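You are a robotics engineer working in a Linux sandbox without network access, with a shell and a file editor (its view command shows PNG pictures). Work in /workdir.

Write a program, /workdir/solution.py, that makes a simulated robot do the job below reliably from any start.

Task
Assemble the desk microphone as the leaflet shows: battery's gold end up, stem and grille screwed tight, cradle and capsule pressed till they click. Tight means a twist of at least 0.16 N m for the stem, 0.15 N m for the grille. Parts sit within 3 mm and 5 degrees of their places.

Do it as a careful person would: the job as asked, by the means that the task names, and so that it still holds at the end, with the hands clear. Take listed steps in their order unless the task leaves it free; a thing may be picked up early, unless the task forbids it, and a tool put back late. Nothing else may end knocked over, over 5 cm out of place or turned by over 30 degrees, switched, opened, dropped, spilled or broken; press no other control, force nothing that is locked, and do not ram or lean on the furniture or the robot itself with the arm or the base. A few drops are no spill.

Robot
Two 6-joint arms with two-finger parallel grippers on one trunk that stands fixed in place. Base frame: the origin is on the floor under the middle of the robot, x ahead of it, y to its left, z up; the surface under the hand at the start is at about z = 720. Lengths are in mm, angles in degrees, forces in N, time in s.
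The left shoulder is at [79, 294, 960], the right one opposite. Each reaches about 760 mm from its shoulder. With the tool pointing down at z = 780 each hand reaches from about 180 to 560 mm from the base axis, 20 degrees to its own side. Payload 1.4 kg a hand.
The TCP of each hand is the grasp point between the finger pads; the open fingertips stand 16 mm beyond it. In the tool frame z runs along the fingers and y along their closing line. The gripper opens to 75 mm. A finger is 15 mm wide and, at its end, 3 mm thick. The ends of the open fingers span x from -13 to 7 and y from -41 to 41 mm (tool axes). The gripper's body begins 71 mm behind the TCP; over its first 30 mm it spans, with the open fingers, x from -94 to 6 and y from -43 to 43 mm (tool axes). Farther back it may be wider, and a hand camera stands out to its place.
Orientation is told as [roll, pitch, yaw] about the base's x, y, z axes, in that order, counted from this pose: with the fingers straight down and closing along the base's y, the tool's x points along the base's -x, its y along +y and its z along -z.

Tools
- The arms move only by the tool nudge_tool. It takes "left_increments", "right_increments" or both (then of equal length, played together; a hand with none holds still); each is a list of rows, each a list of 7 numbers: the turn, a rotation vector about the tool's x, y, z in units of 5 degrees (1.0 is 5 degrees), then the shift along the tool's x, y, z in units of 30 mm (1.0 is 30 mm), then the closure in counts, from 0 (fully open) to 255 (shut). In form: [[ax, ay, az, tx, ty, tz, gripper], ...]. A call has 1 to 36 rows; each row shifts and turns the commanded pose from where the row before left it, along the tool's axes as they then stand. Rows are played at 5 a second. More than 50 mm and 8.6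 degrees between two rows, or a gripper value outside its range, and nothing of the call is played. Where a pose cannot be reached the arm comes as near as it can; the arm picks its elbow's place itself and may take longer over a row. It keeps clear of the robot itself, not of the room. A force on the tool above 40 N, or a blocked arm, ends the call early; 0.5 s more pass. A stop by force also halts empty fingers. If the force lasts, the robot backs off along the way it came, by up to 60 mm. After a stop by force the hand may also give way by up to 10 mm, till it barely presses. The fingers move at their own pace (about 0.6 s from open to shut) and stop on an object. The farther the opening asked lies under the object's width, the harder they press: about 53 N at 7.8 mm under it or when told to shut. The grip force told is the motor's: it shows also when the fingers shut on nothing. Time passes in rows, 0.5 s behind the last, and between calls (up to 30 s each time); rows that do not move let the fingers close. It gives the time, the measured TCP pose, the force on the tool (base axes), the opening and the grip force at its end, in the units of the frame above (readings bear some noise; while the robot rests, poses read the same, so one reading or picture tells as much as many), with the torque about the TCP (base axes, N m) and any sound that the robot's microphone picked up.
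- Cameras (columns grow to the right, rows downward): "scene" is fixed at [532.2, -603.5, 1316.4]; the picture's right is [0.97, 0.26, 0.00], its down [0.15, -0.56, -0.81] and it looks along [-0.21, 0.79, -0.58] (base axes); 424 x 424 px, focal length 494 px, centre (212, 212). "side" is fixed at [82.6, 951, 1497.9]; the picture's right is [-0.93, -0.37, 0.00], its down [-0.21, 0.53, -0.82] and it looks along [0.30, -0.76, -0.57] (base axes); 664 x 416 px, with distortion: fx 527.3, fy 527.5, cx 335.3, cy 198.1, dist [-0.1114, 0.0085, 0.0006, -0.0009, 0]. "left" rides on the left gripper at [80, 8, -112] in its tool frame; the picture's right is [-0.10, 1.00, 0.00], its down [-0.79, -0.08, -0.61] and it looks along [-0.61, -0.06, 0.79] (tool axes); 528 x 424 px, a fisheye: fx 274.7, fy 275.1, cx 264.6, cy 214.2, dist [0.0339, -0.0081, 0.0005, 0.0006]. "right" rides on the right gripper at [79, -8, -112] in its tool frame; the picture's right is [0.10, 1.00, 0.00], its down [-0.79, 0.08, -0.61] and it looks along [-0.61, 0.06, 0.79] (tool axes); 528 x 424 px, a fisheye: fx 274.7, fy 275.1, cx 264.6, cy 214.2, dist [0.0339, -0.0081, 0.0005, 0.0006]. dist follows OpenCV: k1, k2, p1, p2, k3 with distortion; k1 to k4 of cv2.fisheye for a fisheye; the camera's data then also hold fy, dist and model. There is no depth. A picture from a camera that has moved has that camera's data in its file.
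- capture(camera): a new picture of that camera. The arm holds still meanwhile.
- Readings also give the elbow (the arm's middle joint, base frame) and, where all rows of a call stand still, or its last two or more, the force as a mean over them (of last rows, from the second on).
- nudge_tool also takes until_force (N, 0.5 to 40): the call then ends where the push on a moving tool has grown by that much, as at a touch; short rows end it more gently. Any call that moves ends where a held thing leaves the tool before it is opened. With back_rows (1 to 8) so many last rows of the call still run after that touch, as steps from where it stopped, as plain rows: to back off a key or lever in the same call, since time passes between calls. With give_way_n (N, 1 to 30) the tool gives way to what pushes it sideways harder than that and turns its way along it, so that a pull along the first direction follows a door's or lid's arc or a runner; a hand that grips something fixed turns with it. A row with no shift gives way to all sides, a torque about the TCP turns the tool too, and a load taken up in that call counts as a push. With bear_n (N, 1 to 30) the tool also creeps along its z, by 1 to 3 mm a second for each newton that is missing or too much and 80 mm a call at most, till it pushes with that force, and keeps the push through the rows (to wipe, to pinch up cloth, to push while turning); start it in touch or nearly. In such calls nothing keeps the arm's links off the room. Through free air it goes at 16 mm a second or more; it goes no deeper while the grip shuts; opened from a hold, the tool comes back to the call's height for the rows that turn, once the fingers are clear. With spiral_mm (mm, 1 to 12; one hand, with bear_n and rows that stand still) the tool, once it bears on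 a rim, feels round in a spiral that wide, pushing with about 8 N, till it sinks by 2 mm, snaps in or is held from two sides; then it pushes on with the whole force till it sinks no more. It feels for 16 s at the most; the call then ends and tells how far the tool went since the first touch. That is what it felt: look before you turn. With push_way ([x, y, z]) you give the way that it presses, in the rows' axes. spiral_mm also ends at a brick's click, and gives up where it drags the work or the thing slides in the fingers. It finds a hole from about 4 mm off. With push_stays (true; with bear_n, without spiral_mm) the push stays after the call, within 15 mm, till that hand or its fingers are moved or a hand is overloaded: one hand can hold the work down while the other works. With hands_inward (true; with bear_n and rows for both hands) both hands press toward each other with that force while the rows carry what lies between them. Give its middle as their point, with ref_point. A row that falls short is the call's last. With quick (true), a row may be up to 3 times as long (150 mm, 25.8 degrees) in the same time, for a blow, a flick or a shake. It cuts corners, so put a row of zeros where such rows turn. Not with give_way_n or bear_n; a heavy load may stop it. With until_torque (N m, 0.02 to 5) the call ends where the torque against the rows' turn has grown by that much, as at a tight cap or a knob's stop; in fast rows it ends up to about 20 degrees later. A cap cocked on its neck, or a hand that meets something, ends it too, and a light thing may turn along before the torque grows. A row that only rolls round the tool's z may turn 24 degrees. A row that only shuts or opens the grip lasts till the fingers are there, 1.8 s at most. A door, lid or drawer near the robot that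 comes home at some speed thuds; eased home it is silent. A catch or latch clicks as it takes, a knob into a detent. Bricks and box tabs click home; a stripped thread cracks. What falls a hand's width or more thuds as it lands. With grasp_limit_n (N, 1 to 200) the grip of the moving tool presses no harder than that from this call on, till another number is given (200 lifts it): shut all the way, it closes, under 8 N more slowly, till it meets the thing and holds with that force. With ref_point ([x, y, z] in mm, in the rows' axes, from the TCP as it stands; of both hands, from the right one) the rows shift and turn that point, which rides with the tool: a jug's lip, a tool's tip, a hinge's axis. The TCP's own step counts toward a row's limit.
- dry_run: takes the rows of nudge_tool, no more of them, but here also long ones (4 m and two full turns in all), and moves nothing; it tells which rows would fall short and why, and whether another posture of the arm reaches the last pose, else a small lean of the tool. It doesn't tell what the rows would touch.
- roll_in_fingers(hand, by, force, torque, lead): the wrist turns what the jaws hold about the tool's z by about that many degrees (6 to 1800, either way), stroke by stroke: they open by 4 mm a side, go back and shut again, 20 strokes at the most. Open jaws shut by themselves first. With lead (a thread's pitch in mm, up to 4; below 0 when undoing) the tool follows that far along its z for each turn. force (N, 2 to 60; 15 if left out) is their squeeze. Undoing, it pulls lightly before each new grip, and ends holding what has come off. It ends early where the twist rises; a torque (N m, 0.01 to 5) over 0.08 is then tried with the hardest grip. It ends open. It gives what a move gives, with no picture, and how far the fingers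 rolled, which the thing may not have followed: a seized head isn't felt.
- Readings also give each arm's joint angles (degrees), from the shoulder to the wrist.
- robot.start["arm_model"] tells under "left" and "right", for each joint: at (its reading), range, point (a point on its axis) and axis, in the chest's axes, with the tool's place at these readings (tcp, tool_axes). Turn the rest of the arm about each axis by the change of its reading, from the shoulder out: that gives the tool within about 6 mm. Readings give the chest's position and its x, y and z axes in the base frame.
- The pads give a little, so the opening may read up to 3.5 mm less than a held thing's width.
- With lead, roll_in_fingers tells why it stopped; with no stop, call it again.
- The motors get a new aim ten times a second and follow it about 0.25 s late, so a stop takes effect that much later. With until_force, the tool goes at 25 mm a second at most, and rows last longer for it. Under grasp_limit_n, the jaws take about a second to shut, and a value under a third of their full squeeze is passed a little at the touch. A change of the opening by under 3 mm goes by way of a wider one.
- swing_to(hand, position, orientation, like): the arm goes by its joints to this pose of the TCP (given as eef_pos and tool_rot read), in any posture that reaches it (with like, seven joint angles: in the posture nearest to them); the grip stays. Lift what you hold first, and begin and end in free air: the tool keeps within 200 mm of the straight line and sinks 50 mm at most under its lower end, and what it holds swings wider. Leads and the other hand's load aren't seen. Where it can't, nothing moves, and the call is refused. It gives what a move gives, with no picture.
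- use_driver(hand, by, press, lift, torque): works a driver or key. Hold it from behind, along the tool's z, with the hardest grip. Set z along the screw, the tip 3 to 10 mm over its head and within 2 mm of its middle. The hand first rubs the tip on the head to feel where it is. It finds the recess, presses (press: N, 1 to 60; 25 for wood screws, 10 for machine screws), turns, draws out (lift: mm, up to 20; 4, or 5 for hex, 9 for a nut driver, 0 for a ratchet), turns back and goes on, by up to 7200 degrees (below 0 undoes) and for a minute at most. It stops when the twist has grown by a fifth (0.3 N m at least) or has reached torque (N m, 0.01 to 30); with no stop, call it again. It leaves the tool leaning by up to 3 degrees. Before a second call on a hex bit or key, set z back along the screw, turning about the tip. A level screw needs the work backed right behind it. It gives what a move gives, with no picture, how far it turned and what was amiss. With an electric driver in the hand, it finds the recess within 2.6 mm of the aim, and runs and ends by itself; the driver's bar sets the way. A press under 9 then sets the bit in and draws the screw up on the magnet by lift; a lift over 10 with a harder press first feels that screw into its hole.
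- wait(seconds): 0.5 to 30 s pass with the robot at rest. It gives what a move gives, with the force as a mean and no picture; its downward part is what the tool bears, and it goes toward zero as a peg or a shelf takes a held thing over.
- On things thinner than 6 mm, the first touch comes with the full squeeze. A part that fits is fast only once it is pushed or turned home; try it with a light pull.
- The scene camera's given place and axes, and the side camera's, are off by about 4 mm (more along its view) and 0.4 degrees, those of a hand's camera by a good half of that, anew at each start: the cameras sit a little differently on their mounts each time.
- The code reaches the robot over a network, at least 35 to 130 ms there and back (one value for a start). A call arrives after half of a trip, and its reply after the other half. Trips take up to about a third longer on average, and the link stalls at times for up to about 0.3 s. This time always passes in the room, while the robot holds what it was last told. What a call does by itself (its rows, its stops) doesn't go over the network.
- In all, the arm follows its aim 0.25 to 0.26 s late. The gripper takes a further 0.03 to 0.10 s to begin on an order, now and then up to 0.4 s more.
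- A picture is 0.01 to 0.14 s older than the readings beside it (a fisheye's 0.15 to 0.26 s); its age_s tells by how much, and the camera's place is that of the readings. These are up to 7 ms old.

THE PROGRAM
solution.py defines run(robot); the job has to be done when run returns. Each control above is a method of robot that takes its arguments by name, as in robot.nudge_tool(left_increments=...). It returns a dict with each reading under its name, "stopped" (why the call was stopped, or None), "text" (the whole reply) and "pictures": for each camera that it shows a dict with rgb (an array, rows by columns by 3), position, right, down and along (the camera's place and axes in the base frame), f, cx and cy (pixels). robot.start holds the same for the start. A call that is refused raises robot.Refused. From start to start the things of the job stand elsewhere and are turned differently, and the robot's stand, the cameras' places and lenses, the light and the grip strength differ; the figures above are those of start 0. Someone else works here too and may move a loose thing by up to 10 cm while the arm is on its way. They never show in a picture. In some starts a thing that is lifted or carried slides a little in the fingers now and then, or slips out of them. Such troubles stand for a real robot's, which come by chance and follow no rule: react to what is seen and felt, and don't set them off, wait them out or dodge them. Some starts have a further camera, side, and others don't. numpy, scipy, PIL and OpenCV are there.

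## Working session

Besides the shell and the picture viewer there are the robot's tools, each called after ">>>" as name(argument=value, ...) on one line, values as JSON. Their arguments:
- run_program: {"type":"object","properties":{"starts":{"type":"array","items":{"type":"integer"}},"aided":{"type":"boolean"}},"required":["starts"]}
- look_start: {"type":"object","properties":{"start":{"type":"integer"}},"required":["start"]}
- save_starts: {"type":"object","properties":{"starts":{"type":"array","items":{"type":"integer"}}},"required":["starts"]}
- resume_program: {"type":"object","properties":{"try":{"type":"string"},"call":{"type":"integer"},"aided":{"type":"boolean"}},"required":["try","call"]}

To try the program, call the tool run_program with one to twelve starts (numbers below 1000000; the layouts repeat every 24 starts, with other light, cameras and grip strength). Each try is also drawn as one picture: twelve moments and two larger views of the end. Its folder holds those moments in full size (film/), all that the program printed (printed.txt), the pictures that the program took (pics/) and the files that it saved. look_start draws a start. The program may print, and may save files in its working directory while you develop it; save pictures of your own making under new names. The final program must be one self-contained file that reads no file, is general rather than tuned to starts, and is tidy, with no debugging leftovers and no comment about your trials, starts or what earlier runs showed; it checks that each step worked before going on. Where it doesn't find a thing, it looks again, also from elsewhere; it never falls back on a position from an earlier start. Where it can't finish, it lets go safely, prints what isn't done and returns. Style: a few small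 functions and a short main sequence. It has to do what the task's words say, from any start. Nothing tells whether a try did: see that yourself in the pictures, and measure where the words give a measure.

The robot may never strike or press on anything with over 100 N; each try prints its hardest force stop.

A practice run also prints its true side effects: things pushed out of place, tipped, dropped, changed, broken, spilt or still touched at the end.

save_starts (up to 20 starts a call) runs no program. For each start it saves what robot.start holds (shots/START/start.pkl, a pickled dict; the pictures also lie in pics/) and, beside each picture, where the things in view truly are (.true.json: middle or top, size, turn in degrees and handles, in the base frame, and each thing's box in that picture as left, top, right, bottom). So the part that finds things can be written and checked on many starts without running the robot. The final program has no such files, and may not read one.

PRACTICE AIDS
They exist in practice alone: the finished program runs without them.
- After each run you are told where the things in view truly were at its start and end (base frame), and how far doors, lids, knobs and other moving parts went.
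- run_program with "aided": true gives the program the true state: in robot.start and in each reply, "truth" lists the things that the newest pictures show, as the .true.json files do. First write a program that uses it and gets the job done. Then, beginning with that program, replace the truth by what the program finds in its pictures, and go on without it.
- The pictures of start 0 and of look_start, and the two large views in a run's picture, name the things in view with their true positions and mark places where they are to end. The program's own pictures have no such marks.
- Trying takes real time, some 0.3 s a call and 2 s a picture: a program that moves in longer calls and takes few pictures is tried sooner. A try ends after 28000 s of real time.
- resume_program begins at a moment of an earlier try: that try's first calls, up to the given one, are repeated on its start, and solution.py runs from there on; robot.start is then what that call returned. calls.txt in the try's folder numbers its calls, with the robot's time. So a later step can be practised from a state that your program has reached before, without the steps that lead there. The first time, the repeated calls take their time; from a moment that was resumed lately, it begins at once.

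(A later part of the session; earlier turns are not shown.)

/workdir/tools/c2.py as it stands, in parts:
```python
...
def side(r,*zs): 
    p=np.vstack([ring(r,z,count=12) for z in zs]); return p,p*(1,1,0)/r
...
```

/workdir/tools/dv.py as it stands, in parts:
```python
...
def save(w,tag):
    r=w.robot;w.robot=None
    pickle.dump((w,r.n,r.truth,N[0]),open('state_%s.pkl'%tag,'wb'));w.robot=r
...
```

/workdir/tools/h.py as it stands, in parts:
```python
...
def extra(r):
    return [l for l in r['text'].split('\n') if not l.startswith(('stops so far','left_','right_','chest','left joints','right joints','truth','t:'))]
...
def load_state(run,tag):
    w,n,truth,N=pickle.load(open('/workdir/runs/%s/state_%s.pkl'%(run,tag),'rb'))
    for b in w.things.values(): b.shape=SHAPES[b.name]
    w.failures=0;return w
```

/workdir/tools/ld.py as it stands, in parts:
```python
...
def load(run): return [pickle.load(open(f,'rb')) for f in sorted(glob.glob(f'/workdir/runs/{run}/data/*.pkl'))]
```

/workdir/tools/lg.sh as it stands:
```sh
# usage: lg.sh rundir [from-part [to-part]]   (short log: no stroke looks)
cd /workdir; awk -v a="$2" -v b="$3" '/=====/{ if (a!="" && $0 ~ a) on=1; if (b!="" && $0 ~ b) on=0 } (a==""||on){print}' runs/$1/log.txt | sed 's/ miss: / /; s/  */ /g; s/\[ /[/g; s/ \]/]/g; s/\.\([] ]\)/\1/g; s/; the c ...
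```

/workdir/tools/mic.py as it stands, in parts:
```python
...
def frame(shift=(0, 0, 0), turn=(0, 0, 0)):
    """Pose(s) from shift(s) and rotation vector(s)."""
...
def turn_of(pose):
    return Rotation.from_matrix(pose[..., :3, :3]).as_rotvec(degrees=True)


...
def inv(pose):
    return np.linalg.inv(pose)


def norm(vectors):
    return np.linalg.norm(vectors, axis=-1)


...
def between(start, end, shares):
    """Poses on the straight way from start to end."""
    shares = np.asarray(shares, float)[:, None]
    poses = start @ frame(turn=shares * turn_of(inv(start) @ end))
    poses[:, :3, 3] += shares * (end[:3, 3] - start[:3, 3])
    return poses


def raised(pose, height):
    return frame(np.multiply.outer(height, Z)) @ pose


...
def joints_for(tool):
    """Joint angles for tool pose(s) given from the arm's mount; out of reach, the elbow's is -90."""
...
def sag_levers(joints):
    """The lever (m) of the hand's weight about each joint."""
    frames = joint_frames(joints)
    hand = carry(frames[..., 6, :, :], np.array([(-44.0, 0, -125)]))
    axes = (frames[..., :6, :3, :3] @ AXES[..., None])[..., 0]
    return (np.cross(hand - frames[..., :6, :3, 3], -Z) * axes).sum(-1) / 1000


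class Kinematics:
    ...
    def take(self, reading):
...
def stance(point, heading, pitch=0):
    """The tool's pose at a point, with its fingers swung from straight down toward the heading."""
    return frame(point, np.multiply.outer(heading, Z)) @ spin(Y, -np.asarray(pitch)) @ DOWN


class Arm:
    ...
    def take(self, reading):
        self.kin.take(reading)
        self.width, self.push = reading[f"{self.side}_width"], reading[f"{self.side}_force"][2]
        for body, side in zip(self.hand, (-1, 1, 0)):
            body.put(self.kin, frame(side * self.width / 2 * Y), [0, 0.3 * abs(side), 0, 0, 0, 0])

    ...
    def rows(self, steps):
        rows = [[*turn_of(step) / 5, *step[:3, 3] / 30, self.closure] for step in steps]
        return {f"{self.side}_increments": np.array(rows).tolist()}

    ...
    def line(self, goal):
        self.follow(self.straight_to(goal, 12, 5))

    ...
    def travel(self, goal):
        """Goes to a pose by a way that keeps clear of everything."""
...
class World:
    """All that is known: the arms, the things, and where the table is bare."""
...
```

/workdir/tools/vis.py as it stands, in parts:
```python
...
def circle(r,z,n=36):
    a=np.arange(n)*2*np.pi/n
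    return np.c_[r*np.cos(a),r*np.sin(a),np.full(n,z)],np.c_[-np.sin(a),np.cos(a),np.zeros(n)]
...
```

```bash
cd /workdir; sh tools/lg.sh 041_start55 | grep -B12 -A8 "heard: pop" | cut -c1-200; echo ...; sh tools/lg.sh 041_start55 shield | grep -v "^END" | cut -c1-230 | head -30; sh tools/lg.sh 041_start52 | grep -B4 -A6 "stem: stopped" | cut -c1-200
```

```text
430 reached r p-12 h-85 [0.1 1 -0.5] [-0.1 -0.2 -0.1] push 0.6
431 held w34.4
435 look64 r settle 0.4/0.0 slee 0.78/0.88 true [507 -271 25 -179 0] est [525.4 -268.7 24.7]
439 look65 r slee 0.78/0.90 true [2.1 -1] z198 tilt1 yaw-164 | est [2.1 -1.7] z200.1 tilt1
445 look66 r settle 0.6/0.2 slee 0.79/0.86 true [-0.9 1] z185 tilt0 yaw-164 | est [-0.4 1.6] z186.8 tilt0
450 look67 r slee 0.78/0.87 true [0.1 1] z179 tilt0 yaw-164 | est [0.4 0.8] z180.6 tilt0
462 lower p-13 h-70 177.3/2 171.1/-0 167.3/1 162.6/1 158.3/-1 154.1/0 151.3/1 147.0/2 143.3/1 143.4/4 142.7/5 142.6/7 off [0.6 0.8]
468 look68 r settle 1.6/0.4 slee 0.82/0.94 true [0.1 0] z142 tilt0 yaw-164 | est [0.9 0.4] z144.0 tilt1
468 plan 0.95 right p11 h35 z25 w35
474 look69 r slee 0.76/0.78 true [0.1 0] z142 tilt0 yaw-164 | est [0.9 0.2] z142.9 tilt1
479 look70 r slee 0.79/0.79 true [0.1 0] z142 tilt0 yaw-164 | est [0.8 0.3] z142.8 tilt1
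483 reached r p11 h35 [0.5 0.4 0] [-0 0.2 -0.1] push 0.9
 [489] heard: pop
496 look71 r settle 0.9/0.1 slee 0.78/0.81 true [1.1 -1] z142 tilt0 yaw-161 | est [0.9 -0.3] z142.4 tilt1
496 ===== grille t=0 foot [377 -58 0 75 0]
496 plan 0.95 right p12 h5 z36 w44
501 look72 r gril 0.55/0.70 miss:stem true [442 -254 0 -159 0] est [461.2 -252.1 0]
506 look73 r gril 0.57/0.72 true [442 -254 0 -159 0] est [461.2 -252 0]
511 reached r p12 h5 [0.1 0.7 0.7] [-0 -0.2 -0.1] push -1.0
512 held w42.7
516 look74 r settle 0.6/0.2 gril 0.63/0.65 true [442 -254 26 -159 0] est [461 -250.5 26.6]
...
683 ===== shield t=0 foot [377 -58 0 75 0]
683 plan 0.79 left p32 h-90 z157 w8
688 look96 l shie 0.65/0.59 true [450 91 4 -90 0] est [466.7 93.1 4.1]
693 look97 l settle 1.0/0.4 shie 0.66/0.57 true [450 91 4 -90 0] est [466.6 93.1 4.1]
697 reached l p32 h-90 [-0.9 1.4 -0.2] [-0.3 -0.1 -0.1] push 0.6
698 held w6.1
702 look98 l shie 0.62/0.48 true [449 91 28 -90 1] est [464.1 95.1 28.4]
706 look99 l settle 0.5/0.1 shie 0.49/0.37 miss:hand,stem true [2.1 -2] z47 tilt1 yaw-105 | est [0.4 -9.2] z47.9 tilt7
shield: the left arm can't reach that far
Stopped: the left arm can't reach that far
711 look100 l settle 0.5/0.1 shie 0.62/0.61 true [451 98 29 -91 7] est [467.8 111.5 31.6]
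722 look101 l settle 0.9/0.1 shie 0.68/0.64 true [450 91 4 -90 0] est [466.5 93.9 4]
Not done: shield
calls 725 looks 101 real 1166 cpu 91
121 look18 l settle 0.7/0.1 stem 0.43/0.29! true [-0.6 0.9] z19 tilt0 yaw66 | est [0.3 0.1] z19.8 tilt0
126 stroke 169 T[8 5 11] F[-0.6 -2.3 8.5] foot [352 -29 0 -29 0] 
128 look19 l stem 0.47/0.43 true [-0.6 -0.1] z19 tilt0 yaw-99 | est [0.1 -0.1] z19.6 tilt0
 [130] stopped in row 16 (left hand): the held thing left the tool
stem: stopped in row 16 (left hand): the held thing left the tool
133 screw left p0 50..-120 angle 2600
138 look20 l stem 0.69/0.74 true [-0.6 -0.1] z18 tilt0 yaw-174 | est [-0.1 -0.2] z19.7 tilt0
143 look21 l settle 0.4/0.0 stem 0.57/0.57 true [-0.6 -0.1] z18 tilt0 yaw-174 | est [-0.1 -0.3] z19.9 tilt0
147 reached l p0 h50 [-0.1 1.5 -0.4] [-0.4 0.1 0.3] push -0.5
 [149] stopped in row 4 (left hand): the torque grew by the amount asked
151 stroke 16 STOP T[-1 6 -16] F[3.4 -2.7 0.2] foot [352 -29 0 -28 0] 
```

```bash
cd /workdir; cat > /tmp/v1.py <<'E'
from dv import *
for r in('041_start54','041_start55','041_start52','041_start53'):
  for tag in('cradle','grille'):
    try: w=load_state(r,tag)
    except: continue
    for a in w.arms: print(r,tag,a.side[0],a.kin.errors[:6],a.kin.errors[7:11],a.kin.errors[18:],(a.pose-a.kin.read)[:3,3])
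E
tools/py /tmp/v1.py; sed -n '236,240p;266,277p' runs/041_start54/calls.txt; cat > solution.py <<'E'
import sys; sys.path.insert(0,'/workdir/tools')
from h import *
def run(robot):
    w=World(robot); L,R=w.arms; rng=np.random.default_rng(1);D=[];cmd=[L.kin.read]
    def note(kind,r): D.append((kind,cmd[0],L.kin.read,r['left_joint angles'],r['left_force'],r['left_torque'],r['t'],r['stopped'],r['text'] if extra(r) else ''))
    def go(poses,kind):
        P=np.array([cmd[0],*poses]);r=robot.nudge_tool(**L.rows(inv(P[:-1])@P[1:]));w.take(r);cmd[0]=P[-1];note(kind,r)
        r=robot.wait(seconds=.5);w.take(r);note('wait',r)
    R.travel(R.rest)
    for p in(stance((330,100,940),0,0),stance((500,60,930),-40,25),stance((300,330,860),30,0),stance((560,0,980),-30,50)):
        way=inv(cmd[0])@p;n=int(max(norm(way[:3,3])/20,norm(turn_of(way))/4))+2
        go(between(cmd[0],p,np.sin(np.arange(1,n+1)*np.pi/2/n)**2),'long')
        for k in range(22):
            s=(1.5,4,8)[k%3]
            go([frame(rng.normal(0,s,3))@p@frame(turn=rng.normal(0,s/6,3))],'small')
        for k in range(8): go([raised(p,-3*k)],'down')
        for k in range(8): go([raised(p,-21+3*k)],'up')
    pickle.dump((D,L.kin.mount),open('D.pkl','wb'))
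E
```

```text
041_start54 cradle l [-0.8  4.  -4.3 -3.6  1.3  1.3] [-2.1 -1.9  2.3  6.4] [-7.   0.8  6.9] [ 16.5 -15.6   1.3]
041_start54 cradle r [-1.5 -0.2 -0.5 -2.6  0.4 -3.1] [1.3 2.1 6.9 5.5] [ 7.8 -2.4  1.8] [15.5 -8.3 -0.7]
041_start55 cradle l [ 0.2 -1.1 -0.2 -2.2  0.6  2.4] [ 2.6 -0.7 12.   6.4] [ 3.1  5.1 -0.7] [16.4 -0.1 -0.7]
041_start55 cradle r [ 0.6 -0.  -0.7 -3.9 -1.  -1.6] [0.2 0.8 6.2 4.2] [-1.5 -1.2  0.3] [15.2 -9.1 -0.9]
041_start55 grille l [ 0.2 -0.8 -0.2 -2.1  0.6  2.3] [ 2.1 -1.1 10.9  6.7] [ 3.1  4.4 -0.9] [11.5 10.   0.5]
041_start55 grille r [ 0.6 -0.4 -0.6 -4.5 -1.3 -1.6] [0.8 2.8 6.3 4.1] [-1.5 -0.9  1.7] [11.5 11.4  0.9]
041_start52 cradle l [ 0.9 -1.3 -0.4  3.7  1.5 -1.4] [1.6 0.5 8.6 8.2] [-1.6 -1.  -6.2] [-3.6 16.3 -2.6]
041_start52 cradle r [ 1.5 -0.2  0.2 -2.9  0.1  0.5] [1.8 1.6 8.2 7.8] [-1.7 -1.1  7.4] [ 9.3 -2.1  2.5]
041_start52 grille l [ 1.2 -0.5 -0.8  3.3  1.3 -1.9] [1.4 0.7 7.8 8.1] [-2.3 -0.6 -4.1] [-16.6   3.    1.3]
041_start52 grille r [ 1.5 -0.6 -0.6 -2.2  0.2  0.4] [1.8 3.6 6.3 3.2] [-1.  -0.9  2.9] [-3.5 11.1 -0.6]
041_start53 cradle l [ 0.2 -0.8  0.5  1.1 -0.2 -2.1] [1.2 2.5 5.3 7.8] [2.9 0.5 0.8] [-5.9 -1.6 -1.2]
041_start53 cradle r [ 1.  -1.  -1.2  1.6 -1.6  1.1] [1.9 0.8 1.3 7.4] [-1.4 -0.5 -7.1] [-2.1  2.1 -0.3]
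041_start53 grille l [ 0.7 -0.8  0.2  1.5 -0.6 -3. ] [2.2 1.1 6.3 7.9] [ 2.3 -0.5 -0.8] [-2.3  8.5 -2.4]
041_start53 grille r [ 0.6 -0.8 -1.4  1.7 -1.3  1.3] [1.5 1.  1.  6.3] [-2.6  1.  -7. ] [-5.4 -0.4 -0. ]
236 376.0 s dry_run
237 381.4 s nudge_tool
238 382.6 s wait
239 382.7 s capture
240 385.8 s dry_run
266 449.6 s nudge_tool
267 450.7 s wait
268 450.8 s capture
269 454.0 s dry_run
270 456.0 s nudge_tool
271 457.2 s wait
272 457.3 s capture
273 460.9 s wait
274 461.0 s capture
275 462.4 s wait
276 462.5 s capture
277 464.0 s nudge_tool
```

>>> run_program(starts=[54,58], aided=true)

```text
start 54: the program ran to its end; ended at 326 s after 314 calls; force stops 0; side effects: none; picture: runs/042_start54/film.png
truly, at the start (base frame, mm): cast foot middle [505.0, 59.0, 735.0], turned 91.0 degrees; microphone body middle [534.0, -93.0, 755.0], turned 0.0 degrees; battery middle [566.0, 268.0, 745.0], turned -93.0 degrees; foam sleeve middle [556.0, 192.0, 736.0], turned 73.0 degrees; pop shield middle [500.0, 191.0, 812.0], turned -90.0 degrees; stem middle [414.0, 314.0, 744.0], turned -88.0 degrees; shock cradle middle [386.0, 157.0, 740.0], turned 156.0 degrees; capsule middle [444.0, -50.0, 736.0], turned 177.0 degrees; grille middle [424.0, -132.0, 743.0], turned 59.0 degrees; link plug middle [510.0, 365.0, 740.0], turned -90.0 degrees; camera bracket middle [400.0, 427.0, 725.0], turned -94.0 degrees; lock pin middle [514.0, 430.0, 727.0], turned -90.0 degrees; lock pin middle [514.0, 485.0, 727.0], turned -90.0 degrees; thumb nut middle [361.0, 560.0, 733.0], turned -90.0 degrees; leaflet middle [668.0, 57.0, 867.0], turned -88.0 degrees; leaflet middle [669.0, 610.0, 867.0], turned -90.0 degrees
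truly, at the end (base frame, mm): cast foot middle [505.0, 59.0, 735.0], turned 91.0 degrees; microphone body middle [534.0, -93.0, 755.0], turned 0.0 degrees; battery middle [566.0, 268.0, 745.0], turned -93.0 degrees; foam sleeve middle [556.0, 192.0, 736.0], turned 73.0 degrees; pop shield middle [500.0, 191.0, 812.0], turned -90.0 degrees; stem middle [414.0, 314.0, 744.0], turned -88.0 degrees; shock cradle middle [386.0, 157.0, 740.0], turned 156.0 degrees; capsule middle [444.0, -50.0, 736.0], turned 177.0 degrees; grille middle [424.0, -132.0, 743.0], turned 59.0 degrees; leaflet middle [668.0, 57.0, 867.0], turned -88.0 degrees

start 58: the program ran to its end; ended at 307 s after 314 calls; force stops 0; side effects: none; picture: runs/042_start58/film.png
truly, at the start (base frame, mm): cast foot middle [534.0, 60.0, 735.0], turned -167.0 degrees; microphone body middle [496.0, -113.0, 755.0], turned 140.0 degrees; battery middle [393.0, 71.0, 745.0], turned -72.0 degrees; foam sleeve middle [422.0, -197.0, 736.0], turned -152.0 degrees; pop shield middle [550.0, 191.0, 812.0], turned -90.0 degrees; stem middle [423.0, 179.0, 744.0], turned -167.0 degrees; shock cradle middle [419.0, 9.0, 740.0], turned -160.0 degrees; capsule middle [384.0, 117.0, 736.0], turned 130.0 degrees; grille middle [605.0, -122.0, 743.0], turned -55.0 degrees; link plug middle [560.0, 365.0, 740.0], turned -90.0 degrees; camera bracket middle [450.0, 427.0, 725.0], turned -94.0 degrees
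truly, at the end (base frame, mm): cast foot middle [534.0, 60.0, 735.0], turned -167.0 degrees; microphone body middle [496.0, -113.0, 755.0], turned 140.0 degrees; battery middle [393.0, 71.0, 745.0], turned -72.0 degrees; foam sleeve middle [422.0, -197.0, 736.0], turned -152.0 degrees; pop shield middle [550.0, 191.0, 812.0], turned -90.0 degrees; stem middle [423.0, 179.0, 744.0], turned -167.0 degrees; shock cradle middle [419.0, 9.0, 740.0], turned -160.0 degrees; capsule middle [384.0, 117.0, 736.0], turned 130.0 degrees; grille middle [605.0, -122.0, 743.0], turned -55.0 degrees; leaflet middle [723.0, 15.0, 867.0], turned -90.0 degrees; link plug middle [560.0, 365.0, 740.0], turned -90.0 degrees
```

```bash
cd /workdir; python -c "import matplotlib" 2>&1; cat > /tmp/v1.py <<'E'
from h import *
W=Image.new('RGB',(1500,800),'white');im=np.array(W)
for ri,run in enumerate(('042_start54','042_start58')):
    D,mount=pickle.load(open('runs/%s/D.pkl'%run,'rb'))
    print({d[-1][:0] for d in D},[d[7] for d in D if d[7]],[d[8][-200:] for d in D if d[8]][:2])
    qc=np.array([joints_for(frame(-mount)@d[1]) for d in D]);qm=np.array([joints_for(frame(-mount)@d[2]) for d in D])
    kinds=[d[0] for d in D];e=(qc-qm)[1::2];dq=np.diff(qm[1::2],axis=0,prepend=qm[:1]);st=qm[1::2]-qm[0::2]
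    print('settle rms',np.round(st.std(0),3)*10,'max',abs(st).max(0))
    for j in range(6):
        for k in range(len(e)):
            c=(255,0,0) if dq[k,j]>.04 else (0,0,255) if dq[k,j]<-.04 else (0,160,0)
            cv2.circle(im,(int(250*j+5+k*1.5),int(400*ri+200-e[k,j]*70)),2,c,-1)
        cv2.line(im,(250*j,400*ri+200),(250*j+240,400*ri+200),(0,0,0))
        for y in(-2,-1,1,2): cv2.line(im,(250*j,400*ri+200-70*y),(250*j+240,400*ri+200-70*y),(200,200,200))
    print('q',qm[[2,80,158,236]],'lev',sag_levers(qm[[2,80,158,236]]).round(2).tolist())
    if ri==0:
        for k in range(46,78,2): print(D[k][0],(D[k][1]-D[k][2])[:3,3],(D[k+1][1]-D[k+1][2])[:3,3],np.array(D[k][4]),np.array(D[k+1][4]),e[k//2])
Image.fromarray(im).save('/tmp/a.png')
E
tools/py /tmp/v1.py
```

```text
Traceback (most recent call last):
  File "<string>", line 1, in <module>
    import matplotlib
ModuleNotFoundError: No module named 'matplotlib'
{''} [] []
settle rms [0.4 0.6 1.  0.8 0.6 0.5] max [0.2 0.3 0.6 0.5 0.5 0.4]
q [[-32.4  22.8  -4.  -18.4   0.1  32.2]
 [-28.   39.1 -26.  -37.8  -5.  -10.6]
 [ 10.4   9.1  33.  -42.   -0.1  19.6]
 [-31.   35.6 -20.6 -65.3   0.8   0.9]] lev [[0.0, 0.35, 0.25, -0.0, -0.0, 0.0], [0.0, 0.47, 0.3, 0.05, 0.0, -0.0], [0.0, 0.26, 0.22, -0.0, 0.0, -0.0], [0.0, 0.49, 0.34, 0.09, -0.0, -0.0]]
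down [ 0.2 -0.1  0.5] [ 0.1 -0.2  0.4] [-4.5  2.7 -1.4] [-0.9  0.9 -0.2] [-0.  -0.1  0.  -0.1 -0.  -0.1]
down [-1.4 -0.1 -1.8] [-0.4  0.  -0.8] [ 3.9 -1.5  1.4] [1.2 0.1 0.3] [-0.   0.   0.1 -0.1 -0.1 -0.2]
down [ 0.  -0.2 -0.9] [ 0.  -0.3 -0.8] [ 1.5 -0.8  1.5] [ 0.9  0.4 -1.3] [-0.   0.2 -0.  -0.1 -0.1 -0.2]
down [-0.6  0.  -1.7] [-0.6  0.  -1.8] [ 0.2 -0.6  0.5] [ 0.  -0.2  0.6] [-0.1  0.2  0.2 -0.2 -0.  -0.1]
down [ 0.1 -0.3 -2.2] [ 0.1 -0.3 -2.2] [-0.2  0.3  0.4] [-0.7  0.5  1.4] [-0.   0.4  0.  -0.2 -0.  -0.2]
down [ 0.2  0.5 -2.4] [ 0.3  0.  -2. ] [ 5.  -2.5  2.9] [1.1 0.3 0.5] [ 0.   0.3  0.  -0.1 -0.  -0.1]
down [-0.9  0.  -2.6] [-0.8  0.  -2.6] [0.7 1.3 0.6] [-0.1  0.1  0.8] [-0.1  0.3  0.2 -0.2  0.  -0.1]
down [ 0.1  0.2 -2.1] [-0.1 -0.3 -2.1] [-5.7  3.3 -1.4] [-1.1  1.4 -0.2] [-0.1  0.3  0.1 -0.2 -0.  -0.1]
up [-0.1 -0.3 -2.1] [-0.1 -0.3 -2.1] [-0.9  1.6  0.2] [-1.5  0.7 -0.6] [-0.1  0.3  0.1 -0.2 -0.  -0.1]
up [ 0.5 -0.3 -0.3] [ 0.4 -0.3 -0.3] [-2.6  0.3 -0.7] [ 0.2  0.6 -0.9] [ 0.   0.2 -0.2  0.1 -0.1 -0.1]
up [ 0.8  0.  -0.1] [ 0.6 -0.2  0. ] [ 2.6 -0.9 -0.6] [-0.8  0.3 -0.3] [ 0.   0.1 -0.2  0.1  0.  -0.1]
up [ 1.  -0.3  1.3] [ 0.8 -0.6  1.2] [-3.4  2.9 -2. ] [-1.   1.2 -0.8] [-0.   0.1 -0.4  0.2 -0.  -0.1]
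up [0.8 0.2 1.4] [ 0.5 -0.1  1.6] [ 4.1 -2.7 -1.3] [-0.1  0.  -1.2] [ 0.  -0.1 -0.3  0.2 -0.  -0.1]
up [ 1.  -0.1  1.8] [ 0.7 -0.4  2. ] [ 0.   0.  -0.9] [-0.3  0.3 -1.8] [ 0.  -0.1 -0.3  0.2 -0.1 -0.1]
up [ 0.3 -0.4  2. ] [ 0.3 -0.4  2. ] [ 0.6 -0.2 -0.9] [ 0.3 -0.3 -0.8] [-0.  -0.2 -0.2  0.1 -0.1 -0.1]
up [0.4 0.  1.3] [0.3 0.  1.3] [ 0.2  0.1 -0.8] [ 0.2 -0.3  0.6] [ 0.  -0.2 -0.1  0.   0.  -0.1]
{''} [] []
settle rms [0.5 0.5 0.9 0.8 0.5 0.4] max [0.2 0.2 0.3 0.4 0.1 0.1]
q [[-32.1  22.5  -4.  -18.6  -0.1  31.9]
 [-28.2  39.7 -26.9 -37.4  -4.7 -10.7]
 [ 10.    8.9  33.5 -42.3  -0.3  20. ]
 [-31.   35.3 -19.6 -66.1   0.5   0.8]] lev [[0.0, 0.35, 0.25, 0.0, 0.0, 0.0], [0.0, 0.47, 0.3, 0.05, 0.0, -0.0], [0.0, 0.26, 0.22, -0.0, 0.0, 0.0], [0.0, 0.49, 0.34, 0.09, -0.0, 0.0]]
```

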